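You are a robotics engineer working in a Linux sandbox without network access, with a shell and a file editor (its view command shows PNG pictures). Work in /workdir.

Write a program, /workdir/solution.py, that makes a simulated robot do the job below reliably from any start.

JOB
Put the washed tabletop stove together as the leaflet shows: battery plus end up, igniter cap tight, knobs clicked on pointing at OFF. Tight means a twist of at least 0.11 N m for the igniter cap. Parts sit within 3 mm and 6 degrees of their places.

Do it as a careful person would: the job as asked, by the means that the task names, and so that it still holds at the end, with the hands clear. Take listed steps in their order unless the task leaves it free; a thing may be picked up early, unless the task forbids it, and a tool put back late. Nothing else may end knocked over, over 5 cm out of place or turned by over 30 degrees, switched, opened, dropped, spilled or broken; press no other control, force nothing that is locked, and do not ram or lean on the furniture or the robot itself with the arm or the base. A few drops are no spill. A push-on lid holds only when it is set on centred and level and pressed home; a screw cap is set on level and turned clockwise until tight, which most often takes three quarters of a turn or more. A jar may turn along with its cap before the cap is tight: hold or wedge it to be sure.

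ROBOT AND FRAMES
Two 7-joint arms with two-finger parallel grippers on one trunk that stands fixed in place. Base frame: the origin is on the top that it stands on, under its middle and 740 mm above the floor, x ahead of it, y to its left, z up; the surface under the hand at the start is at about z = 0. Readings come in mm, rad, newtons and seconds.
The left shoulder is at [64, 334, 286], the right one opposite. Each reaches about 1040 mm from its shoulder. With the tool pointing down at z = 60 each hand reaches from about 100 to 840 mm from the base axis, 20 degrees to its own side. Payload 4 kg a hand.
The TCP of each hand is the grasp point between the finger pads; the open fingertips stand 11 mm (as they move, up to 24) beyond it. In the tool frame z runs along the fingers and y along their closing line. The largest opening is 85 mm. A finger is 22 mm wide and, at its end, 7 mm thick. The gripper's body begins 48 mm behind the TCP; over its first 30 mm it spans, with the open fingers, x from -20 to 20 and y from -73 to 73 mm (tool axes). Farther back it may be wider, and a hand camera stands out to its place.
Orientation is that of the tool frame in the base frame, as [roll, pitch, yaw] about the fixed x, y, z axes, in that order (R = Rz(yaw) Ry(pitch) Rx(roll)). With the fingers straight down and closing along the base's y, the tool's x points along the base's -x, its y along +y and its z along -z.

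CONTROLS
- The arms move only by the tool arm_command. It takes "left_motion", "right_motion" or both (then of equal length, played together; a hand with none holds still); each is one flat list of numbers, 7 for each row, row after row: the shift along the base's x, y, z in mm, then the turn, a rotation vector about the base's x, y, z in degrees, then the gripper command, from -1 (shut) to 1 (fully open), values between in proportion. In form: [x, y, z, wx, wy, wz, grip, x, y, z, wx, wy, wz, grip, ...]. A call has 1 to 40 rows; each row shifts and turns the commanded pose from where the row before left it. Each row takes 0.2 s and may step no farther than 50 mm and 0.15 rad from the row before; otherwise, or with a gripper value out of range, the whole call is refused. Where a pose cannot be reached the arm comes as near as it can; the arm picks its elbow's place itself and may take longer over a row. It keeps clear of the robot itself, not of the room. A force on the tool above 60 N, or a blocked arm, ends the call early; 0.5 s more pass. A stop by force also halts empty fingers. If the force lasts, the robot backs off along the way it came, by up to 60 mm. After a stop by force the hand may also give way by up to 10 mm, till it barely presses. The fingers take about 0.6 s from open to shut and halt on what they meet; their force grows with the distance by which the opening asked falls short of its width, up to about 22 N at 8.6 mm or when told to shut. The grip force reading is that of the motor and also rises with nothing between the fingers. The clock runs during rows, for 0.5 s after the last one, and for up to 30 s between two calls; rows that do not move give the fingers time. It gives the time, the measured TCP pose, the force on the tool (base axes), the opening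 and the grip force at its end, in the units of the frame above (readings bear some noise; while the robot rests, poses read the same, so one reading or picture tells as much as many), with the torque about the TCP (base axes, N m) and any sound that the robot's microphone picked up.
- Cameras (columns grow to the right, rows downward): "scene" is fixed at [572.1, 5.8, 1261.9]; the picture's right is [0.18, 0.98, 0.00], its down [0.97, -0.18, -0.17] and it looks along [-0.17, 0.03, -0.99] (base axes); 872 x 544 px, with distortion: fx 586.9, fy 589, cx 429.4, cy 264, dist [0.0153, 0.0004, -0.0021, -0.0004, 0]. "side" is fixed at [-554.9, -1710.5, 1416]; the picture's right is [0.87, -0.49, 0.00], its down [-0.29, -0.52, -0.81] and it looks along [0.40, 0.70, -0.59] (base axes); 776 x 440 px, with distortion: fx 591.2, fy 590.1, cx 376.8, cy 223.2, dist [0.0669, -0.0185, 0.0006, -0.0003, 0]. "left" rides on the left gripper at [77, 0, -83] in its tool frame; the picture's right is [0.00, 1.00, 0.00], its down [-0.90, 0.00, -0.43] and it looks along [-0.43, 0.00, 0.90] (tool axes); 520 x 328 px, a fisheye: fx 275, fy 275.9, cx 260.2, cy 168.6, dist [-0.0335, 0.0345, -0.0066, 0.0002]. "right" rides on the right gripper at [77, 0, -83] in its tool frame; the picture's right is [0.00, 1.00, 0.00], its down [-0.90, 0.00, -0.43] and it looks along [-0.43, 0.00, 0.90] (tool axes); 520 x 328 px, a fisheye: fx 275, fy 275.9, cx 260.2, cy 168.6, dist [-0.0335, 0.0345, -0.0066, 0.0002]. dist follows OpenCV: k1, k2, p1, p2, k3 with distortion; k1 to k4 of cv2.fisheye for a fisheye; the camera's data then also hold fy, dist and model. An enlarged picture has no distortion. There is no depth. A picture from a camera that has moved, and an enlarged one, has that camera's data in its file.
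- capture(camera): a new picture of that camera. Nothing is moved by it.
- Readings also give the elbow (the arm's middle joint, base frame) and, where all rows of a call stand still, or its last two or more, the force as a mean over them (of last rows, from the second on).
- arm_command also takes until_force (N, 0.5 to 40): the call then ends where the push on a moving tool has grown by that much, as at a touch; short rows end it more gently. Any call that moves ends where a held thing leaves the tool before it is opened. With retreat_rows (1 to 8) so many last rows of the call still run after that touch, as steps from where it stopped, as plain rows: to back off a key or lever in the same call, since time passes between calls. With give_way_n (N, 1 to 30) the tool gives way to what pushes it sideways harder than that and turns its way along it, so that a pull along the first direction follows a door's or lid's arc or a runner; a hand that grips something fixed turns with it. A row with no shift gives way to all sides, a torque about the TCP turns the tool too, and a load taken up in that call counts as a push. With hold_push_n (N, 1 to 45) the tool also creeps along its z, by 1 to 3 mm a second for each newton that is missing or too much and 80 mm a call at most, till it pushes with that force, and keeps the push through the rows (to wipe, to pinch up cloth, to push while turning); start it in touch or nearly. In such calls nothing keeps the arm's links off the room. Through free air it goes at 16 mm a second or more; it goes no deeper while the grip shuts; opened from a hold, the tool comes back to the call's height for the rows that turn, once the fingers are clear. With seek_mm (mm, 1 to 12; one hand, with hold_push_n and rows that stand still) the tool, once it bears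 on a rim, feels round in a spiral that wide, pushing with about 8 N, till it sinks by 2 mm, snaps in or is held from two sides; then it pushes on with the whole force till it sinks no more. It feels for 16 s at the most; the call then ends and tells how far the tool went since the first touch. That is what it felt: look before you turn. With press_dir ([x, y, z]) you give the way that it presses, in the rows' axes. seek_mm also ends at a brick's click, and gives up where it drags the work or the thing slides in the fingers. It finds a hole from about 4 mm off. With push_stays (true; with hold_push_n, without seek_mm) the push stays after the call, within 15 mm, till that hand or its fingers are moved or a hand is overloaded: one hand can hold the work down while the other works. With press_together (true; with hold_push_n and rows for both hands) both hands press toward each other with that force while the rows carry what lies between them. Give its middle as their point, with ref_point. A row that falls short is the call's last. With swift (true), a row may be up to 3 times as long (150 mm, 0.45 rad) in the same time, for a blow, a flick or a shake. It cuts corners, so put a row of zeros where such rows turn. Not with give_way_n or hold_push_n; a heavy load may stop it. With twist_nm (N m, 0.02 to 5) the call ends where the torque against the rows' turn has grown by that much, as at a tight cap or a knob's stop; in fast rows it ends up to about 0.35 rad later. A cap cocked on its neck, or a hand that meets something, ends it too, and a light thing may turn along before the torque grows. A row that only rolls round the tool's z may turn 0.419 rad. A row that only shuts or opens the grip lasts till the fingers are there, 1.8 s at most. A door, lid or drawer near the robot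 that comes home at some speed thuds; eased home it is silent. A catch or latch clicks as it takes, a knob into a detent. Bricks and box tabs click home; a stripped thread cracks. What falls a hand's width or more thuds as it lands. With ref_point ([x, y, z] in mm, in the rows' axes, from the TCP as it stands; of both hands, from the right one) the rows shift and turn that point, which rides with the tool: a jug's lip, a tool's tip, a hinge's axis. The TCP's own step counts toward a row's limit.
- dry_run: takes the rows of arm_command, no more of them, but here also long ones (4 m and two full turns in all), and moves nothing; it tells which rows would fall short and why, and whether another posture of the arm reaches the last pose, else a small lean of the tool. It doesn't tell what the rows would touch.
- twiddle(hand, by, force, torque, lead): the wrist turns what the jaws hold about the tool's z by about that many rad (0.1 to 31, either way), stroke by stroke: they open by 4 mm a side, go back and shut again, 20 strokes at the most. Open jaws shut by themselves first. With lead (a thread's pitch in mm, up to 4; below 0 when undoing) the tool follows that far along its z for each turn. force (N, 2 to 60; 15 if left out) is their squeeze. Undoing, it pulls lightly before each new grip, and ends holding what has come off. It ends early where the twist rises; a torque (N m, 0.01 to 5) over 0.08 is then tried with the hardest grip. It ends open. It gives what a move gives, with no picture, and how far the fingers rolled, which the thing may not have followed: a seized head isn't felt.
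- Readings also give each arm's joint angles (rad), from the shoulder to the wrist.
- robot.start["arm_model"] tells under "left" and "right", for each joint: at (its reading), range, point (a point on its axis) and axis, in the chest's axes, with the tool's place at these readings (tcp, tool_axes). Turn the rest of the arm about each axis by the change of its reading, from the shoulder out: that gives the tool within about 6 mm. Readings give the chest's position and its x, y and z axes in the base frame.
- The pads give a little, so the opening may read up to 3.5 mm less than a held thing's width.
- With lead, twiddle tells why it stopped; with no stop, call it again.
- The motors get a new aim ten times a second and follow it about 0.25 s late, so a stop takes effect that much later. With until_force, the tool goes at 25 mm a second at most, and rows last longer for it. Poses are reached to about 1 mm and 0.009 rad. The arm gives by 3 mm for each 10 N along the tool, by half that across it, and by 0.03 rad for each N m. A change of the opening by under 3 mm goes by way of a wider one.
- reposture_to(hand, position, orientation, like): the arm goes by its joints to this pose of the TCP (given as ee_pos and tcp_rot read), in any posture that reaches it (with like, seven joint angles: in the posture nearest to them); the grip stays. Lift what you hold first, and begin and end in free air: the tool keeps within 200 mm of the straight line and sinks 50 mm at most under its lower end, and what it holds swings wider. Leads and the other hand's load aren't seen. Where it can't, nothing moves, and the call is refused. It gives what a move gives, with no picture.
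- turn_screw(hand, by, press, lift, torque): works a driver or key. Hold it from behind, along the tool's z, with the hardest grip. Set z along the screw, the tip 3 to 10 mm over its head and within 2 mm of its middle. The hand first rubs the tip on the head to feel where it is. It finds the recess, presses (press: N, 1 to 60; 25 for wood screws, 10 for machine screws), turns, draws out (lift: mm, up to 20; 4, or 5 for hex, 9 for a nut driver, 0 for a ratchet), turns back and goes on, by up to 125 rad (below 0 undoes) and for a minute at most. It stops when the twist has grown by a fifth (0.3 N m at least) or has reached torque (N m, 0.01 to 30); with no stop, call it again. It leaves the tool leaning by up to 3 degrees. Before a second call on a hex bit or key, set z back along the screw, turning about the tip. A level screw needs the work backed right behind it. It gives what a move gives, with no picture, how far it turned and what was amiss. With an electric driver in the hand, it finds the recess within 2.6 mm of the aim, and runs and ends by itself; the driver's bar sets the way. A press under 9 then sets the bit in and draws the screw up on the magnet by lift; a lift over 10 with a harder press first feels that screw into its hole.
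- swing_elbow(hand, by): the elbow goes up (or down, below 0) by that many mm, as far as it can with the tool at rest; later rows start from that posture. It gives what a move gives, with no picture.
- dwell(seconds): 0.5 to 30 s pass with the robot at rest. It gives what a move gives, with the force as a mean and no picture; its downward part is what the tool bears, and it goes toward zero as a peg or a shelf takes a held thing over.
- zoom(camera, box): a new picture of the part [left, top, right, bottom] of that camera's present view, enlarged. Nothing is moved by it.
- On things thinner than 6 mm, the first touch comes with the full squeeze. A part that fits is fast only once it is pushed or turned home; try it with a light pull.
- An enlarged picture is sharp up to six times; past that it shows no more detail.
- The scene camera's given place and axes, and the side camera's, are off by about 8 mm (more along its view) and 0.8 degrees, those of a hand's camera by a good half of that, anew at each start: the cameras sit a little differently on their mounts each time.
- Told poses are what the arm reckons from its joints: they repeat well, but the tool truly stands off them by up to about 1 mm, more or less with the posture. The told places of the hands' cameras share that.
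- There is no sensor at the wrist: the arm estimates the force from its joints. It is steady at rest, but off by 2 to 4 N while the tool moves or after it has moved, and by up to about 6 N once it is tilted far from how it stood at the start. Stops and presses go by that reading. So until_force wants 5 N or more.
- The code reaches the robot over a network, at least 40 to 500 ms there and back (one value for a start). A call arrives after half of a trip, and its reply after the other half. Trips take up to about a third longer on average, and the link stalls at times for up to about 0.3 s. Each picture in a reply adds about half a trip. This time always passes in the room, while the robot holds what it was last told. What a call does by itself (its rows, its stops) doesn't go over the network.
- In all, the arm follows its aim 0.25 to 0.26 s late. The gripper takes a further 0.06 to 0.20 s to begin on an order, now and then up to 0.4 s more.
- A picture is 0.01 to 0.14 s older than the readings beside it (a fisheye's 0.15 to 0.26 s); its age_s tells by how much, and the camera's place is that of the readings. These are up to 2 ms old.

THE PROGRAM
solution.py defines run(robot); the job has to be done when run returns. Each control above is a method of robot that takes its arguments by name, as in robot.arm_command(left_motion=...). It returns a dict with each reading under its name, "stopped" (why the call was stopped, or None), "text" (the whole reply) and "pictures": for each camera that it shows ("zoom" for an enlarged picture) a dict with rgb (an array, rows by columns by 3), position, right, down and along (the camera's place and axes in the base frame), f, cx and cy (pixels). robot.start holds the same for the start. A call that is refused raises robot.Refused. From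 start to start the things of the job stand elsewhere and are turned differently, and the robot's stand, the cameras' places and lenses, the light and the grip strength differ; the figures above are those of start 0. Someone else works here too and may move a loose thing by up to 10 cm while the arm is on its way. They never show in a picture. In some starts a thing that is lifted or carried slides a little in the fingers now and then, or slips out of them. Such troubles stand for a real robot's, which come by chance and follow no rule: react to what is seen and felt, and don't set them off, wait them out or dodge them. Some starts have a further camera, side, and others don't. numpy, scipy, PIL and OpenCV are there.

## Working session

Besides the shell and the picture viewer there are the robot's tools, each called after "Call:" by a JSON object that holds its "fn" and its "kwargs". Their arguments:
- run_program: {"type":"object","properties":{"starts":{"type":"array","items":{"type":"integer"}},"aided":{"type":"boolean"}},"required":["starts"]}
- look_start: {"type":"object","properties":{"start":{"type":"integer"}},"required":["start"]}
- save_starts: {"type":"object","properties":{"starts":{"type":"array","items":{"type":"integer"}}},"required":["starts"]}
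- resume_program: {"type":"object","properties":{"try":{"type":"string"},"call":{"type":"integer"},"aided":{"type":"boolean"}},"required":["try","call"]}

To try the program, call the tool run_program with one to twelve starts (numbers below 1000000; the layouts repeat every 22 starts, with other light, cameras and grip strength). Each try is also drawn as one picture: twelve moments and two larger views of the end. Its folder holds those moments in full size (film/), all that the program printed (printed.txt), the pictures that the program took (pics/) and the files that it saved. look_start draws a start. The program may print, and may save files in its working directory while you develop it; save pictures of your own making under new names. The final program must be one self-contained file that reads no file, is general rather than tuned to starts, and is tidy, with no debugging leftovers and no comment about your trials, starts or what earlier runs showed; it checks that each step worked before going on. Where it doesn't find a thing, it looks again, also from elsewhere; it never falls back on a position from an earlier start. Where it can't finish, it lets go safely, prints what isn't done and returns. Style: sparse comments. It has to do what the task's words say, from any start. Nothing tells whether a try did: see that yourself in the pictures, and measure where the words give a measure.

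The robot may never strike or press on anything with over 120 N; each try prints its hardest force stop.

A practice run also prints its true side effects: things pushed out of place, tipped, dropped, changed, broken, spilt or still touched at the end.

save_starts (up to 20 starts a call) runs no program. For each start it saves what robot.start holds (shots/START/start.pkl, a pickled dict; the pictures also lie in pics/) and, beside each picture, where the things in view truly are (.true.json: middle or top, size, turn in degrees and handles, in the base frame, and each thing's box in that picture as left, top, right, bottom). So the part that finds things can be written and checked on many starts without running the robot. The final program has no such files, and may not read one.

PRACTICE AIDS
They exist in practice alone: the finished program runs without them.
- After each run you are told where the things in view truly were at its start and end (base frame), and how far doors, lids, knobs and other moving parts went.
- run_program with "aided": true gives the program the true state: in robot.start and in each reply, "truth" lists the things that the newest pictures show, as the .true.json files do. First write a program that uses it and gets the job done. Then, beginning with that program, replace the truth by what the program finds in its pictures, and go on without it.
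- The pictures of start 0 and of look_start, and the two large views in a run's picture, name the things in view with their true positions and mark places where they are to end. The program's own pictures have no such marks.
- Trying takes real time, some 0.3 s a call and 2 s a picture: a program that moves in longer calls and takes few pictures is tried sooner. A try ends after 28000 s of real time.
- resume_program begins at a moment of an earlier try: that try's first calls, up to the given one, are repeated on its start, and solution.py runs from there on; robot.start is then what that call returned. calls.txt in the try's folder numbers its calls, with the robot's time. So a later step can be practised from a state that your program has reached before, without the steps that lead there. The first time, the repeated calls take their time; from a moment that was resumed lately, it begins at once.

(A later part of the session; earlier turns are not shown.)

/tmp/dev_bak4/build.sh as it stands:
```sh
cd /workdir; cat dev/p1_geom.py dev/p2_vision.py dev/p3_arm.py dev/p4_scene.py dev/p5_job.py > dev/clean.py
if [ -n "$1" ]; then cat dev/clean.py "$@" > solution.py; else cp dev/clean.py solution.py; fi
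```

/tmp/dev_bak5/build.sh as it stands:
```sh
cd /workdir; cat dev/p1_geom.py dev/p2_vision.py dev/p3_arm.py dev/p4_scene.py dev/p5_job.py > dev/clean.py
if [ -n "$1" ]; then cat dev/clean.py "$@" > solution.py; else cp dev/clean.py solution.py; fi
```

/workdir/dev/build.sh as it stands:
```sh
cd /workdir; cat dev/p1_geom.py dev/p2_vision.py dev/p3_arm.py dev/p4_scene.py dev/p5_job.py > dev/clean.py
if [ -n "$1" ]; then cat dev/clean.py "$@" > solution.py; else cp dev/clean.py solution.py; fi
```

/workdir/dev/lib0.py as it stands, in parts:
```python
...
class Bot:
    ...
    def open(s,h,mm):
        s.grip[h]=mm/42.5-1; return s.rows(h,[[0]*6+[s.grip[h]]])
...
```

```bash
cd /workdir; cat dev/p1_geom.py dev/p3_arm.py
```

```text
"""Puts the washed tabletop stove together in the order of its leaflet.

Lengths are in mm, angles in degrees (joints in rad), poses are 4 x 4 matrices in the base frame.
"""
from collections import namedtuple
from contextlib import suppress
from functools import lru_cache
from itertools import islice, product

import cv2
import numpy as np
from numpy.linalg import inv, norm
from scipy.spatial.transform import Rotation


# ---------------------------------------------------------------- poses

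def shift(x=0.0, y=0.0, z=0.0):
    pose = np.eye(4)
    pose[:3, 3] = x, y, z
    return pose


def turn(axis, degrees):
    i, j = {'x': (1, 2), 'y': (2, 0), 'z': (0, 1)}[axis]
    c, s = np.cos(np.radians(degrees)), np.sin(np.radians(degrees))
    pose = np.eye(4)
    pose[i, i], pose[i, j], pose[j, i], pose[j, j] = c, -s, s, c
    return pose


def pose_of(position, axes):
    pose = shift(*position)
    pose[:3, :3] = axes
    return pose


def nudged(pose, step):
    """The pose after a shift and a rotation vector about its own origin, both in base axes."""
    return pose_of(pose[:3, 3] + step[:3], cv2.Rodrigues(np.radians(step[3:]))[0] @ pose[:3, :3])


def step_between(a, b):
    return np.r_[b[:3, 3] - a[:3, 3], Rotation.from_matrix(b[:3, :3] @ a[:3, :3].T).as_rotvec(degrees=True)]


def carried(pose, points):
    """Moves rows of x, y, z; further columns (a radius) stay."""
    out = np.array(points, float)
    out[..., :3] = out[..., :3] @ pose[:3, :3].T + pose[:3, 3]
    return out


def wrap(angle, period=360):
    return (angle + period / 2) % period - period / 2


def bearing(vector):
    return np.degrees(np.arctan2(vector[1], vector[0]))


def yaw_of(pose):
    return bearing(pose[:3, 1]) - 90


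def tilt_of(pose):
    return np.degrees(np.arccos(np.clip(pose[2, 2], -1, 1)))


def apart(a, b):
    return norm(a[:2, 3] - b[:2, 3])


def around(radius, z, count=24):
    a = np.linspace(0, 2 * np.pi, count, endpoint=False)
    return np.c_[radius * np.cos(a), radius * np.sin(a), np.full(count, z)]


# ---------------------------------------------------------------- shapes

def circle(radius, z, x=0.0, y=0.0):
    """Edges are rows of a point and its tangent."""
    unit = around(1, 0, int(np.clip(2.5 * radius, 20, 100)))
    return np.c_[unit * radius + [x, y, z], -unit[:, 1], unit[:, 0], unit[:, 2]]


def outline(*corners, spacing=2.0):
    parts = []
    for a, b in zip(np.array(corners[:-1], float), np.array(corners[1:], float)):
        count = int(max(3, norm(b - a) / spacing))
        t = np.linspace(0, 1, count + 2)[1:-1, None]
        parts.append(np.c_[a + t * (b - a), np.tile((b - a) / norm(b - a), (count, 1))])
    return np.vstack(parts)


def rectangle(x0, x1, y0, y1, z, spacing=2.0):
    return outline((x0, y0, z), (x1, y0, z), (x1, y1, z), (x0, y1, z), (x0, y0, z), spacing=spacing)


def moved_edges(pose, edges):
    return np.c_[carried(pose, edges[:, :3]), edges[:, 3:] @ pose[:3, :3].T]


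class Shape:
    """A body of upright tubes (x, y, bore, radius, z0, z1) and boxes (yaw, x0, x1, y0, y1, z0, z1).

    Rims, sides and paints look the same at any yaw; marks and mark paints show the yaw.
    """

    def __init__(self, tubes=(), boxes=(), rims=(), marks=(), sides=(), paints=(), mark_paints=()):
        self.tubes = np.array(tubes, float).reshape(-1, 6)
        self.boxes = np.array(boxes, float).reshape(-1, 7)
        self.rims = np.vstack([np.zeros((0, 6)), *rims])
        self.marks = np.vstack([np.zeros((0, 6)), *marks])
        self.sides, self.paints, self.mark_paints = sides, list(paints), list(mark_paints)
        self.hull = np.vstack(
            [around(radius, z, 36) + [x, y, 0] for x, y, _, radius, *ends in self.tubes for z in ends]
            + [carried(turn('z', box[0]), list(product(box[1:3], box[3:5], box[5:]))) for box in self.boxes])
        self.radius, self.height = norm(self.hull[:, :2], axis=1).max(), self.hull[:, 2].max()
        self.reach = np.hypot(self.radius, self.height / 2 - self.hull[:, 2].min()) + 2

    def distance(self, points):
        x, y, z = (points[..., i, None] for i in range(3))
        cx, cy, bore, radius, z0, z1 = self.tubes.T
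        r = np.hypot(x - cx, y - cy)
        to_tubes = [np.maximum(r - radius, np.where(bore > 0, bore, -1e3) - r), np.maximum(z0 - z, z - z1)]
        yaw, x0, x1, y0, y1, z0, z1 = self.boxes.T
        c, s = np.cos(np.radians(yaw)), np.sin(np.radians(yaw))
        u, v = c * x + s * y, c * y - s * x
        to_boxes = [np.maximum(x0 - u, u - x1), np.maximum(y0 - v, v - y1), np.maximum(z0 - z, z - z1)]
        signed = [norm(np.maximum(d, 0), axis=0) + np.minimum(np.max(d, axis=0), 0) for d in (to_tubes, to_boxes)]
        return np.concatenate(signed, -1).min(-1, initial=1e3)

    def edges(self, eye=(0, 0), marks=True):
        parts = [self.rims, self.marks] if marks else [self.rims]
        for x, y, radius, z0, z1 in self.sides:
            towards = np.arctan2(eye[1] - y, eye[0] - x)
            spread = np.arccos(radius / max(radius, np.hypot(eye[0] - x, eye[1] - y)))
            for a in (towards - spread, towards + spread):
                foot = x + radius * np.cos(a), y + radius * np.sin(a)
                parts.append(outline((*foot, z0), (*foot, z1), spacing=1.5))
        return np.vstack(parts)


class Thing:
    def __init__(self, kind, pose, shape=None):
        self.kind, self.pose, self.shape = kind, pose, shape or SHAPES[kind]
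        self.score, self.view, self.fitted, self.astray = 0.0, None, False, False

    def distance(self, points):
        return self.shape.distance(carried(inv(self.pose), points))

    def middle(self):
        return carried(self.pose, [0, 0, self.shape.height / 2])

    def hull(self):
        return carried(self.pose, self.shape.hull)

    def paints(self):
        """Grey metal mirrors the table wherever it doesn't face up."""
        placed = [(name, carried(self.pose, points)) for name, points in self.shape.paints]
        return [(name, p[p[:, 2] > p[:, 2].max() - 3.5] if name == 'grey' else p) for name, p in placed]


DECK = 68.0
BURNERS = ((-105, 30), (105, 30))
STEMS = ((-105, -90), (105, -90))
TUBE = (0, -90)
AXES, DIAGONALS = (0, 90, 180, 270), (45, 135, 225, 315)
PEGS = [carried(shift(*burner) @ turn('z', 45), [r, side, 0])[:2]
        for burner in BURNERS for r in (-78, 78) for side in (-6.6, 6.6)]
BRASS = np.vstack([around(r, z, 12) + [x, y, 0] for spots, r, heights in (
    (STEMS, 2.9, (79, 82, 85)), (BURNERS, 7.9, (76, 82, 88))) for x, y in spots for z in heights])


def spokes(angles, radii, z):
    return np.array([carried(turn('z', a), [r, 0, z]) for a in angles for r in radii])


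SHAPES = {
    'drip pan': Shape(
        [(0, 0, 31, 61.6, 0, 4), (0, 0, 58, 62, 2, 16)],
        rims=[circle(62, 16), circle(61.6, 0), circle(31, 4), circle(31, 0)],
        paints=[('enamel', np.vstack([around(38, 4), around(50, 4)]))]),
    'burner head': Shape(
        [(0, 0, 8.6, 25.9, 0, 20.3), (0, 0, 10.8, 15.9, 20.3, 25)],
        rims=[circle(25.9, 20.3), circle(25.9, 0), circle(10.85, 25), circle(15.9, 25), circle(8.6, 20.6)],
        marks=[outline((-5.1, -25.4, 20.3), (-5.1, -18, 20.3), (5.1, -18, 20.3), (5.1, -25.4, 20.3), spacing=1)],
        sides=[(0, 0, 25.9, 0, 20.3)],
        paints=[('grey', np.vstack([around(r, z), around(r, 0), around(25.8, z - 13, 48)]))
                for r, z in ((22, 20.3), (13, 25))]),
    'flame ring': Shape(
        [(0, 0, 17, 25, 0, 13)],
        rims=[circle(25, 13), circle(25, 0), circle(17.65, 13), circle(17, 0)],
        paints=[('brass', np.vstack([around(21.3, 13), around(24.9, 3), around(17.1, 7)]))]),
    'burner cap': Shape(
        [(0, 0, 0, 25.8, 6.3, 11.5), (0, 0, 0, 24, 6.3, 12), (0, 0, 0, 16, 0, 6.3)],
        rims=[circle(25.8, 11.3), circle(25.7, 6.3)],
        paints=[('glossy', np.vstack([around(20, 12), around(6, 12)]))]),
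    'pan support': Shape(
        [(0, 0, 63.8, 71.1, 0, 8)],
        [(a, r0, r1, -2.8, 2.8, z0, z1) for a in DIAGONALS
         for r0, r1, z0, z1 in ((30.5, 75.5, 50, 59.6), (67.5, 75.5, 0, 59), (67.5, 84, 0, 8.5))],
        rims=[circle(71.1, 7.8), circle(63.8, 7.8), circle(71.1, 0), circle(63.8, 0)],
        marks=[moved_edges(turn('z', a), e) for a in DIAGONALS
               for e in (rectangle(30.5, 74.7, -2.7, 2.7, 59.4, spacing=3), rectangle(78, 83.2, -2.7, 2.7, 8.4))],
        paints=[('dark', around(67.5, 8, 48))], mark_paints=[('dark', spokes(DIAGONALS, range(34, 74, 5), 60))]),
    'wok ring': Shape(
        [(0, 0, 52, 60, 0, 17)],
        [(a, r0, r1, -2.9, 2.9, z0, z1) for a in AXES for r0, r1, z0, z1 in ((54, 61, 17, 28), (58, 65, 28, 40))],
        rims=[circle(60.1, 17.1), circle(52, 17.1), circle(60.1, 0), circle(52, 0)],
        marks=[moved_edges(turn('z', a), e) for a in AXES
               for e in (rectangle(61, 65.7, -2.9, 2.9, 40), outline((60, -2.9, 17), (65.7, -2.9, 39.3)),
                         outline((60, 2.9, 17), (65.7, 2.9, 39.3)))],
        paints=[('dark', around(56, 17, 48))], mark_paints=[('dark', spokes(AXES, (62, 63.5, 65), 40))]),
    'battery': Shape(
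        [(0, 0, 0, 7, 0, 48.3), (0, 0, 0, 2.6, 48.3, 50)],
        rims=[circle(6.95, 48.3), circle(7, 34), circle(7, 0), circle(2.6, 50)[::2]], sides=[(0, 0, 7, 0, 36)],
        paints=[('green', np.vstack([around(6.3, z) for z in heights])) for heights in ((5, 10), (20, 27))]
        + [('bare', np.vstack([around(6.3, 40, 12), around(6.3, 45, 12), around(5, 48.3, 12)]))]),
    'holder': Shape(
        [(0, 0, 0, 20, 0, 4), (0, 0, 0, 11.5, 4, 18)],
        rims=[circle(20, 4), circle(11.5, 18), circle(7.7, 17)],
        paints=[('grey', around(16, 4))]),
    'igniter cap': Shape(
        [(0, 0, 0, 16, 0, 27.5), (0, 0, 0, 10, 27.5, 30)],
        rims=[circle(15.9, 27.4), circle(15.9, 0), circle(10, 29.6)], sides=[(0, 0, 16.45, 3, 24)],
        paints=[('red', around(6, 30)), ('dark', np.vstack([around(13.3, 27.5), around(15.9, 14, 12)]))]),
    'bezel': Shape(
        [(0, 0, 8.7, 23, 0, 9)],
        rims=[circle(23, 9), circle(9.6, 9)],
        paints=[('mirror', around(16, 9))]),
    'knob': Shape(
        [(0, 0, 0, 18, 0, 12), (0, 0, 0, 17, 12, 13)], [(0, -4.3, 4.3, -16.8, 16.8, 12, 27.7)],
        rims=[circle(17, 12.9), circle(18, 0)], sides=[(0, 0, 18, 0, 11)],
        marks=[rectangle(-1.4, 1.4, 2.9, 15.2, 28.1, spacing=0.8), rectangle(-4.15, 4.15, -16.7, 16.7, 27.5)],
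        paints=[('red', np.vstack([around(13, 13), around(17.9, 6, 12)]))],
        mark_paints=[('pale', spokes([90], range(5, 14), 28.1))]),
    'burner': Shape(
        [(0, 0, 0, 30, DECK, 72), (0, 0, 0, 8, DECK, 90)],
        rims=[circle(29, 73), circle(30, DECK), circle(6, 91)], sides=[(0, 0, 8, 73, 88)],
        paints=[('pale', around(19, 73))]),
    'stove': Shape(
        [t for x, y in BURNERS for t in ((x, y, 0, 30, DECK, 72), (x, y, 0, 8, DECK, 90),
                                         (x, y - 22.5, 0, 2.5, DECK, 92))]
        + [t for x, y in STEMS for t in ((x, y, 0, 8, DECK, 77), (x, y, 0, 3, DECK, 86))]
        + [(*TUBE, 0, 11, DECK, 90)],
        [(0, -210, 210, -125, 125, 0, DECK)],
        marks=[rectangle(-210, 210, -125, 125, DECK, spacing=8), circle(11, 90, *TUBE), circle(11, DECK, *TUBE)]
        + [circle(r, z, x, y) for x, y in BURNERS for r, z in ((28.5, 73), (30, DECK), (6, 91), (8, 73))]
        + [circle(r, z, x, y) for x, y in STEMS for r, z in ((8, DECK), (7, 77.4), (3, 77.4), (2, 87))]
        + [circle(2.6, DECK, x, y)[::2] for x, y in PEGS],
        sides=[(x, y, 8, 73, 88) for x, y in BURNERS] + [(x, y, 3, 78, 85) for x, y in STEMS]
        + [(x, y, 8, DECK, 76.5) for x, y in STEMS] + [(*TUBE, 11, DECK, 90)]),
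    'leaflet': Shape(boxes=[(0, 0, 297, -210, 210, -4, 0)], marks=[rectangle(0, 297, -210, 210, 0, spacing=8)]),
}


# ---------------------------------------------------------------- the hand

DOWN = turn('x', 180)


def tip_length(width):
    """How far the fingertips stand beyond the TCP; they swing on a parallel linkage."""
    return np.sqrt(57.15 ** 2 - (width / 2 - 6.3) ** 2) - 33.2


@lru_cache(None)
def hand_balls(width):
    """Balls (x, y, z, radius) in the tool frame that cover fingers, body, camera and wrist."""
    tip, half = tip_length(width), width / 2
    finger = [(x, half + 3.7, tip - back, 3.7) for x in (-7.3, 0, 7.3) for back in (3.7, 10, 17, 26, 34)]
    finger += [(0, half + 7, tip - back, 7) for back in (14, 23, 32)]
    finger += [(x, half + 14, tip - 47, 13) for x in (-5, 5)]
    finger += [(0, 33 + half / 2, -66, 21), (0, 20 + 0.6 * half, -42, 15), (0, 17, -68, 21)]
    body = [(0, 0, -100, 42), (0, 0, -135, 46), (-28, 0, -135, 30), (55, 0, -110, 16), (82, 0, -94, 22)]
    wrist = [(50, y, -170, 32) for y in (-25, 25)] + [(0, 0, z, 52) for z in (-180, -225, -270, -310)]
    return np.array([(x, side * y, z, r) for x, y, z, r in finger for side in (-1, 1)] + body + wrist, float)


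def finger_shape(width):
    tip, half = tip_length(width), width / 2
    boxes = ((-11, 11, half, half + 7.5, tip - 38, tip), (-8, 8, half + 5, half + 15, tip - 40, tip - 7),
             (-14, 14, half, half + 26, -70, tip - 38), (-20, 20, 0, 60, -90, -50))
    return Shape(boxes=[(a, *box) for a in (0, 180) for box in boxes])


# ---------------------------------------------------------------- arms

UPPER_ARM, FOREARM, WRIST = 420.8, 314.3, 309.5
JOINT_LIMITS = np.array([2.95, 2.1, 2.95, 2.5, 2.95, 2.0, 2.98])
ROW_MM, ROW_DEGREES = 45, 8.4
Route = namedtuple('Route', 'legs swept joints')


class Trouble(Exception):
    pass


def heading_of(tool):
    """The bearing of the hand's camera side."""
    return bearing(tool[:3, 1]) + 90


def between(a, b, mm=ROW_MM, degrees=ROW_DEGREES):
    """Poses after a up to b, no farther apart than the given steps."""
    step = step_between(a, b)
    count = int(np.ceil(max(norm(step[:3]) / mm, norm(step[3:]) / degrees, 1e-6)))
    return [nudged(a, step * (i + 1) / count) for i in range(count)]


def gap_between(balls, others):
    return (norm(balls[:, None, :3] - others[:, :3], axis=2) - balls[:, 3:] - others[:, 3]).min()


class Arm:
    """One arm: its kinematics, its readings and its rows. Joint angles have the same signs on both sides."""

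    def __init__(self, robot, readings, name):
        self.robot, self.readings, self.name = robot, readings, name
        self.side = 1 if name == 'left' else -1
        self.signs = np.array([-1, 1, 1, 1, 1, 1, 1] if name == 'left' else [1, 1, -1, 1, -1, 1, -1])
        self.shoulder = np.array([60, 330 * self.side, 285.8])
        self.width = 85

    def reading(self, name):
        return np.array(self.readings[f'{self.name}_{name}'], float)

    @property
    def tool(self):
        return pose_of(self.reading('ee_pos'), Rotation.from_euler('xyz', self.reading('tcp_rot')).as_matrix())

    @property
    def joints(self):
        return self.reading('joint angles') * self.signs

    @property
    def opening(self):
        return float(np.clip(self.reading('opening'), 0, 85))

    def to_wrist(self, tool):
        return tool[:3, 3] - WRIST * tool[:3, 2] - self.shoulder

    def polar_pose(self, azimuth, radius, z, twist=0):
        return shift(*self.shoulder[:2], z) @ turn('z', azimuth) @ shift(radius) @ turn('z', twist) @ DOWN

    def posture(self, tool):
        """Joint angles with the elbow on top."""
        w = self.to_wrist(tool)
        bend = np.arccos(np.clip((w @ w - UPPER_ARM ** 2 - FOREARM ** 2) / (2 * UPPER_ARM * FOREARM), -1, 1))
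        pitch = (np.arctan2(norm(w[:2]), w[2])
                 - np.arctan2(FOREARM * np.sin(bend), UPPER_ARM + FOREARM * np.cos(bend)))
        rest = turn('y', -np.degrees(pitch + bend)) @ turn('z', -bearing(w)) @ tool @ turn('z', 180)
        roll = wrap(bearing(rest[:3, 2]), 180)
        rest = turn('z', -roll) @ rest
        return np.array([np.radians(bearing(w)), pitch, 0, bend, np.radians(roll),
                         np.arctan2(rest[0, 2], rest[2, 2]), np.arctan2(rest[1, 0], rest[1, 1])])

    def strain(self, tool):
        """0 for an easy pose, rising to 1 at the end of what the joints allow."""
        q = self.posture(tool)
        twist = abs(wrap(heading_of(tool) - np.degrees(q[0])))
        to_other_shoulder = norm(self.to_wrist(tool) + [0, 2 * self.shoulder[1], 0])
        return max(0, (abs(q[0]) - 1.8) / 0.7, (0.25 - q[1]) / 0.17, (q[3] - 2.3) / 0.18, (0.8 - q[3]) / 0.5,
                   (abs(q[4]) - 0.6) / 0.7, (q[5] - 1.7) / 0.25, (0.5 - q[5]) / 0.3, (twist - 110) / 52,
                   (abs(q[6]) - 2.3) / 0.55, (200 - to_other_shoulder) / 30)

    def chain(self, q):
        """Elbow, wrist, tool pose and Jacobian."""
        frame, points, axes = shift(*self.shoulder), [], []
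        for angle, axis, length in zip(np.degrees(q), 'zyzyzyz', (0, 0, UPPER_ARM, 0, FOREARM, 0, WRIST)):
            points.append(frame[:3, 3])
            axes.append(frame[:3, 'xyz'.index(axis)])
            frame = frame @ turn(axis, angle) @ shift(z=length)
        jacobian = np.c_[np.cross(axes, frame[:3, 3] - np.array(points)), np.degrees(axes)].T
        return points[3], points[5], frame @ turn('z', 180), jacobian

    def follow(self, q, goal):
        """The joint angles that a row leads to: the arm moves its joints as little as it can."""
        for gain in (0.5, 1, 1):
            _, _, tool, jacobian = self.chain(q)
            q = q + gain * np.linalg.lstsq(jacobian, step_between(tool, goal), rcond=None)[0]
        return q

    def link_balls(self, q):
        elbow, wrist, _, _ = self.chain(q)
        return np.vstack([np.linspace([*self.shoulder, 62], [*elbow, 62], 8)[1:-1], [*elbow, 77],
                          np.linspace([*elbow, 56], [*wrist, 52], 7)[1:]])

    def balls(self, q=None):
        q = self.joints if q is None else q
        return np.vstack([self.link_balls(q), carried(self.chain(q)[2], hand_balls(round(self.opening)))])

    def call(self, control, **arguments):
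        self.readings.update({'heard': '', **getattr(self.robot, control)(**arguments)})
        return self.readings['stopped']

    def rows(self, steps, **options):
        """Plays the steps and returns why they were stopped, if they were."""
        for i in range(0, len(steps), 40):
            motion = [float(v) for step in steps[i:i + 40] for v in (*step, self.width / 42.5 - 1)]
            stopped = self.call('arm_command', **{f'{self.name}_motion': motion}, **options)
            if stopped:
                return stopped
        return None

    def glide(self, *goals, mm=ROW_MM, rest=0, **options):
        poses = [self.tool]
        for goal in goals:
            poses += between(poses[-1], goal, mm)
        return self.rows([step_between(a, b) for a, b in zip(poses, poses[1:])] + [np.zeros(6)] * rest, **options)

    def is_at(self, goal):
        return norm(step_between(self.tool, goal)) < 6

    def move(self, *goals, mm=ROW_MM, rest=0):
        """Glides through free air, where nothing should hold the arm up."""
        stopped = self.glide(*goals, mm=mm, rest=rest)
        if stopped or not self.is_at(goals[-1]):
            raise Trouble(stopped or f'the {self.name} arm fell short')

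    def descend(self, *stages):
        """Goes down through the poses till it touches; each stage first takes out the drift of the one before."""
        for before, goal in zip((stages[0], *stages), stages):
            start = shift(z=self.tool[2, 3] - before[2, 3] - 3) @ before
            if start[2, 3] > goal[2, 3] and self.glide(start, goal, mm=4.5, until_force=8):
                return

    def grip(self, width):
        self.width = width
        self.rows([np.zeros(6)])

    def roll(self, degrees):
        """Turns the hand clockwise about its own axis."""
        count = int(abs(degrees) / ROW_DEGREES) + 1
        return self.rows([np.r_[0, 0, 0, self.tool[:3, 2] * degrees / count]] * count)

    def reposture(self, tool):
        """Goes to the pose with the elbow on top or, if there is no way, at least swings the elbow up."""
        try:
            return self.call('reposture_to', hand=self.name, position=tool[:3, 3].tolist(),
                             orientation=Rotation.from_matrix(tool[:3, :3]).as_euler('xyz').tolist(),
                             like=(self.posture(tool) * self.signs).tolist())
        except self.robot.Refused:
            return self.call('swing_elbow', hand=self.name, by=200)


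class Room:
    """What stands in the way. Outside the area that the things span there may be walls, or clutter on the right."""

    def __init__(self):
        self.things = []
        pole = [(-160 * t, 0, 0, 22, 60 + 610 * t, 150 + 610 * t) for t in np.linspace(0, 1, 9)]
        bracket = [(x, 0, 0, r, 0, 122) for x, r in ((-75, 38), (-35, 34), (0, 48), (45, 34))]
        self.mast = Thing('mast', shift(), Shape(pole + bracket + [(-140, 0, 0, 75, 700, 960)]))
        self.pillars = Thing('pillars', shift(), Shape([(60, y, 0, 52, 0, 345) for y in (-330, 330)]))
        self.parked = {side: Thing('upper arm', shift(60, 330 * side), Shape(
            [(0, 0, 0, 73, 215, 370)] + [(0, side * z / 4, 0, 60, 225 + z, 325 + z) for z in range(100, 400, 50)]))
            for side in (-1, 1)}
        self.place_walls(0)

    def of_kind(self, kind):
        return [t for t in self.things if t.kind == kind]

    def tall_things(self, arm):
        return [self.mast, self.parked[-arm.side]] + self.of_kind('leaflet')

    def place_walls(self, margin):
        points = np.vstack([(600, 415), (0, -415)] + [t.hull()[:, :2] + margin for t in self.things])
        self.corner, self.right_edge = points.max(0), points[:, 1].min() - 2 * margin

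    def gap(self, balls, skip=(), among=None):
        gaps = [(self.corner - balls[:, :2] - balls[:, 3:]).min()]
        for t in among or [self.mast, self.pillars] + self.things:
            near = balls[norm(balls[:, :3] - t.middle(), axis=1) - balls[:, 3] < t.shape.reach + 25]
            if len(near) and t not in skip:
                gaps.append((t.distance(near[:, :3]) - near[:, 3]).min())
        return min(gaps)

    def columns(self, skip=()):
        """Upright cylinders (x, y, radius, top) that cover everything, also parts that were moved unseen."""
        columns = [self.mast.shape.tubes[:, [0, 1, 3, 5]], self.pillars.shape.tubes[:, [0, 1, 3, 5]],
                   [(300, self.right_edge - 10040, 10000, 140), (0, 0, 10000, 50)]]
        for t in self.things:
            if t.kind in ('stove', 'leaflet'):
                x0, x1, y0, y1 = t.shape.boxes[0, 1:5]
                grid = product(np.linspace(x0 + 15, x1 - 15, 10), np.linspace(y0 + 15, y1 - 15, 10))
                tops = carried(t.pose, [(x, y, t.shape.height, 22) for x, y in grid])
                columns.append(tops[:, [0, 1, 3, 2]])
            elif t not in skip:
                hull, middle = t.hull(), t.middle()[:2]
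                columns.append([(*middle, norm(hull[:, :2] - middle, axis=1).max(), hull[:, 2].max())])
        return np.vstack(columns)


def load_balls(shape, pose):
    """Balls that cover the footprint of a held part."""
    size = min(shape.radius, 9)
    rings = [around(r, z, int(r / 3) + 1) for r in np.arange(shape.radius - size, -0.1, -28)
             for z in {size, max(size, shape.height - size)}]
    return carried(pose, np.insert(np.vstack(rings), 3, size, axis=1))


def headroom(balls, columns, margin):
    """How far the balls are above the columns that come within the margin of them."""
    near = norm(balls[:, None, :2] - columns[:, :2], axis=2) < balls[:, 3:] + columns[:, 2] + margin
    return np.where(near, balls[:, 2:3] - balls[:, 3:] - columns[:, 3], 1e3).min()


def arc(arm, start, goal, cruise):
    """Tool poses that take the wrist round the shoulder, at the cruise radius if there is one.

    This way the last joint never winds up.
    """
    ends = []
    for tool in (start, goal):
        w = arm.to_wrist(tool)
        twist = wrap(heading_of(tool) - bearing(w))
        lean = step_between(turn('z', twist) @ DOWN, turn('z', -bearing(w)) @ tool)[3:]
        ends.append(np.r_[bearing(w), norm(w[:2]), tool[2, 3], twist, lean])
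    stops = np.linspace(*ends, 8)[[0, 1, 6, 7] if cruise else [0, 7]]
    stops[1:-1, 1] = cruise
    poses = [start]
    for a, b in zip(stops, stops[1:]):
        change = b - a
        length = np.hypot(np.radians(change[0]) * (a[1] + b[1]) / 2, change[1])
        count = int(max(length / 36, np.hypot(change[0] + change[3], norm(change[4:])) / 8)) + 1
        for azimuth, radius, z, twist, *lean in np.linspace(a, b, count + 1)[1:]:
            tool = turn('z', azimuth) @ nudged(turn('z', twist) @ DOWN, np.r_[0, 0, 0, lean])
            tool[:3, 3] = *(arm.polar_pose(azimuth, radius, 0)[:2, 3] + WRIST * tool[:2, 2]), z
            poses.append(tool)
    return poses


def plan_route(room, arm, q, start, goal, balls, skip=()):
    """The lowest free way for the balls that ride on the tool.

    Gives legs of poses, with the elbow to be put back on top between them, and the space swept; or None.
    """
    columns, options = room.columns(skip), []
    tall = columns[:, 3] > 270
    for cruise in (0, 290, 350, 410, 470, 530):
        poses = arc(arm, start, goal, cruise)
        margins = np.clip([min(apart(p, start), apart(p, goal)) for p in poses], 2, 22)
        lifts = [max(0, 18 - headroom(carried(p, balls), columns[~tall], m)) for p, m in zip(poses, margins)]
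        z = np.array([p[2, 3] for p in poses])
        needed, index = z + lifts, np.arange(len(z))
        heights = np.max([z] + [needed[i] - 25 * np.maximum(abs(index - i) - 1, 0) for i in np.nonzero(lifts)[0]], 0)
        poses = [shift(z=h - p[2, 3]) @ p for p, h in zip(poses, heights)]
        options.append((heights.max() + 8 * len(poses), [start] + poses + [goal]))
        if not any(lifts) and len(poses) < 5:
            break
    for _, poses in sorted(options, key=lambda option: option[0]):
        poses = [p for a, b in zip(poses, poses[1:]) if not np.allclose(a, b, atol=1e-4) for p in between(a, b)]
        route = rehearse(room, arm, q, poses or [goal], balls)
        if route:
            return route
    return None


def rehearse(room, arm, q, poses, balls):
    fixed = room.tall_things(arm)

    def gap(spheres, obstacles):
        return room.gap(spheres, among=obstacles)

    def sound(angles, tool):
        elbow, _, reached, _ = arm.chain(angles)
        return (norm(step_between(reached, tool)) < 1 and (abs(angles) < JOINT_LIMITS).all()
                and min(angles[3], angles[5]) > 0.12 and gap(arm.link_balls(angles), fixed) > least_arm
                and norm(elbow - arm.chain(arm.posture(tool))[0]) < 170 and abs(angles[2]) < 1.4)

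    least_arm = min(5, gap(arm.link_balls(q), fixed) - 2)
    least_hand = min(2, gap(carried(arm.chain(q)[2], balls), fixed + [room.pillars]) - 2)
    legs, swept = [[]], []
    for tool in poses:
        after = arm.follow(q, tool)
        if not sound(after, tool):
            after = arm.follow(arm.posture(arm.chain(q)[2]), tool)
            legs.append([])
            if not sound(after, tool) or after[1] < 0.03 or len(legs) > 6:
                return None
        if gap(carried(tool, balls), fixed + [room.pillars]) < least_hand:
            return None
        q = after
        legs[-1].append(tool)
        swept += [arm.link_balls(q), carried(tool, balls[balls[:, 3] > 8])]
    return Route(legs, np.vstack(swept), q)
```

```bash
cd /workdir; bash dev/build.sh dev/harness.py; cat dev/harness.py; python3 -c "import ast;ast.parse(open('solution.py').read())"; df -h /workdir | tail -1
```

```text
# ================================================================ DEV HARNESS
import pickle, time, traceback, base64, re
np.set_printoptions(precision=1, suppress=True, linewidth=200)
NAMES = {'tabletop stove': 'stove', 'knob bezel': 'bezel', 'stove knob': 'knob'}
LOG = []; OFFLINE = False
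def log(*a, show=False):
    line = '%3d %5.0f ' % (TAP.n, TAP.t) + ' '.join(str(x) for x in a)
    LOG.append(line)
    if show or OFFLINE: print(line)
def desc(t): return '%s %s y%.1f t%.1f s%.2f' % (t.kind, t.pose[:3, 3].round(1), yaw_of(t.pose), tilt_of(t.pose), t.score) + ' ASTRAY' * (t.astray and not t.fitted)
class Tap:
    def __init__(s, robot):
        s.r, s.start, s.Refused = robot, robot.start, robot.Refused
        s.tape, s.cases, s.states, s.n, s.npic, s.t, s.truth = [], [], {}, 0, 0, 0, []
    def __getattr__(s, name):
        def f(**k):
            try: rep = getattr(s.r, name)(**k)
            except s.r.Refused as e:
                s.n += 1; s.tape.append((name, k, str(e))); log('REFUSED', name, e, show=True); raise
            s.n += 1
            light = dict(rep)
            light['pictures'] = {c: {a: b for a, b in p.items() if a != 'rgb'} for c, p in (rep.get('pictures') or {}).items()}
            s.tape.append((name, k, light))
            if name in ('zoom', 'capture'):
                s.npic += 1; s.truth = rep.get('truth') or []
            elif 'time_s' in rep:
                s.t = rep['time_s']
                h = k.get('hand') or ('left' if 'left_motion' in k else 'right')
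                extra = [l for l in rep['text'].split('\n') if not re.match(r'(time_s|left_|right_|chest|truth|\w+ joints allow)', l) and l.strip()]
                opts = {a: b for a, b in k.items() if 'motion' not in a and a not in ('hand', 'position', 'orientation', 'like')}
                log('   ', name if name != 'arm_command' else '%dr' % (len(k[h + '_motion']) // 7), h[0].upper(), opts or '', np.array(rep[h + '_ee_pos']),
                    'F', np.array(rep[h + '_contact_force']), 'Tz %.2f' % rep[h + '_wrist_torque'][2], 'op', rep[h + '_opening'],
                    ('STOP ' + rep['stopped'][:60]) if rep['stopped'] else '', ' | '.join(l for l in extra if not l.startswith('stopped'))[:400])
            return rep
        return f
    def save(s):
        if OFFLINE: return
        start = dict(s.start); start['pictures'] = {c: dict(p, rgb=p['rgb'].shape) for c, p in start.get('pictures', {}).items()}
        pickle.dump(dict(start=start, tape=s.tape, cases=s.cases, states=s.states), open('tape.pkl', 'wb'))
        open('log.txt', 'w').write('\n'.join(LOG) + '\n')
def true_of(t):
    c = [x for x in TAP.truth if NAMES.get(x['name'], x['name']) == t.kind and 'centre' in x]
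    if not c: return ''
    x = min(c, key=lambda x: norm(np.array(x['centre']) - t.middle()))
    d = t.middle() - x['centre']
    return ' TRUE d%s y%s t%s z%s' % (d.round(1), x.get('yaw'), x.get('tilt'), x.get('foot_top_z')) if norm(d) < 45 else ''
_view_init = View.__init__
def _vi(s, camera, picture, holder, fingers=(), balls=()):
    _view_init(s, camera, picture, holder, fingers, balls); s.index = TAP.npic - 1
    s.opening = camera.arm.opening if camera.arm else None
View.__init__ = _vi
def dump_things(job): return [(t.kind, t.pose.copy(), t.score, t.fitted) for t in job.room.things]
def state_of(job):
    return dict(things=dump_things(job), mounts={c.name: (c.mount, c.table_tone, c.f, c.centre, c.size) for c in (job.scene, *job.cameras.values())},
                calibrated=[a.name for a in job.calibrated], corner=job.room.corner, edge=job.room.right_edge, area=job.area, widths=[a.width for a in job.arms],
                astray=[t.astray for t in job.room.things], dropped=dict(job.dropped))
def restore(job, st):
    job.room.things[:] = []
    for k, p, sc, f in st['things']:
        t = Thing(k, p); t.score, t.fitted = sc, f; job.room.things.append(t)
    for c in (job.scene, *job.cameras.values()): c.mount, c.table_tone, c.f, c.centre, c.size = st['mounts'][c.name]
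    job.calibrated = [a for a in job.arms if a.name in st['calibrated']]; job.room.corner = st['corner']; job.room.right_edge = st.get('edge', -500); job.area = st['area']
    job.stove = job.room.of_kind('stove')[0]; job.dropped = st['dropped'] if isinstance(st.get('dropped'), dict) else dict.fromkeys(st.get('dropped') or ())
    for t, a in zip(job.room.things, st.get('astray', [])): t.astray = a
    for c in (job.scene, *job.cameras.values()): c.table_share = .33
    for a, w in zip(job.arms, st['widths']): a.width = w
def traced(name, say):
    if not hasattr(Job, name): return
    old = getattr(Job, name)
    def f(job, *a, **k):
        views = [v for v in a if isinstance(v, View)]
        npic = TAP.npic
        case = dict(fn=name, n=TAP.n, state=state_of(job), readings={x: y for x, y in job.readings.items() if x not in ('pictures', 'text', 'truth')},
                    things=[job.room.things.index(t) for t in a if isinstance(t, Thing) and t in job.room.things],
                    args=[x for x in a if isinstance(x, (int, float, np.ndarray))],
                    held=job.held and (job.held[0].name, job.room.things.index(job.held[1]), job.held[2]))
        res = 'RAISED'
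        try:
            res = old(job, *a, **k); return res
        finally:
            if views or (name in ('is_seated',) and TAP.npic > npic):
                case.update(pic=views[0].index if views else npic, truth=TAP.truth); TAP.cases.append(case)
            try: log(name, say(job, res, *a), ('#%d' % views[0].index) if views else '')
            except Exception as e: log(name, 'log failed', repr(e))
    setattr(Job, name, f)
def cal(job, arm): return step_between(shift(77, 0, -83) @ turn('y', -25.45) @ turn('z', 90), job.cameras[arm].mount).round(2).tolist()
traced('take_in', lambda j, r, v, *a: '%s missing %s' % (v.camera.name, j.missing(0.7)))
traced('find_leaflet', lambda j, r: [desc(t) for t in j.room.of_kind('leaflet')])
traced('calibrate', lambda j, r, arm: '%s ok=%s %s %s%s' % (arm.name, arm in j.calibrated, cal(j, arm), desc(j.stove), true_of(j.stove)))
traced('find_everything', lambda j, r: 'corner %s missing %s\n      ' % (j.room.corner, j.missing()) + '\n      '.join(desc(t) for t in j.room.things))
traced('next_move', lambda j, r, *a: '== %s %s cost %.2f lean %.0f open %d final %s goal %s' % (r[0].arm.name, desc(r[0].part), r[0].cost, 180 - tilt_of(r[0].part.pose @ r[0].grasp.tool), r[0].grasp.opening, r[1], r[0].goal[:3, 3]))
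traced('spot_again', lambda j, r, v, t, *a: '%s %s sc %.2f%s' % (r, desc(t), appraise(v, t, j.near(t, 150)), true_of(t)))
traced('sight_load', lambda j, r, v, *a: '%s %s sc %.2f t%.1f slid %s%s' % (r or '', j.held[1].kind, appraise(v, j.held[1]), tilt_of(j.held[1].pose), step_between(inv(j.plan.grasp.tool), j.held[2]), true_of(j.held[1])))
traced('sight_stove', lambda j, r, v, *a: step_between(j.stove.pose, r).round(2).tolist())
traced('lower', lambda j, r, *a: r)
traced('is_seated', lambda j, r, v, t, seat, *a: '%s %s sc %.2f off %s%s' % (r, t.kind, appraise(v, t, j.near(t, 60)), step_between(nearest_alike(j.stove.pose @ seat, PARTS[t.kind].period, t.pose), t.pose), true_of(t)))
traced('twist_borne', lambda j, r, *a: r)
_attempt = Job.attempt
def _att(job, *a):
    TAP.states[TAP.n] = state_of(job); log('STATE', a[0])
    try: return _attempt(job, *a)
    except Trouble as e:
        log('TROUBLE', e); raise
    finally: TAP.save()
Job.attempt = _att
_run = run
RESUME = None
def experiment(job): job.work()
def run(robot):
    global TAP
    TAP = Tap(robot); t0 = time.process_time()
    try:
        if RESUME:
            st = pickle.loads(base64.b64decode(RESUME))
            TAP.start = dict(TAP.dwell(seconds=0.5))
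            TAP.start['pictures'] = {c: dict(f=1, cx=1, cy=1, rgb=np.zeros((2, 2, 3)), right=[1, 0, 0], down=[0, 1, 0], along=[0, 0, 1], position=[0, 0, 0]) for c in ('scene', 'left', 'right')}
            Job.find_everything = lambda job: restore(job, st)
        experiment(Job(TAP))
    except Exception:
        log(traceback.format_exc()[-900:], show=True)
    import resource; log('END cpu %.0f pics %d MB %d' % (time.process_time() - t0, TAP.npic, resource.getrusage(0).ru_maxrss / 1000), show=True)
    TAP.save()
/dev/vda        252G  5.0G   77G   7% /
```

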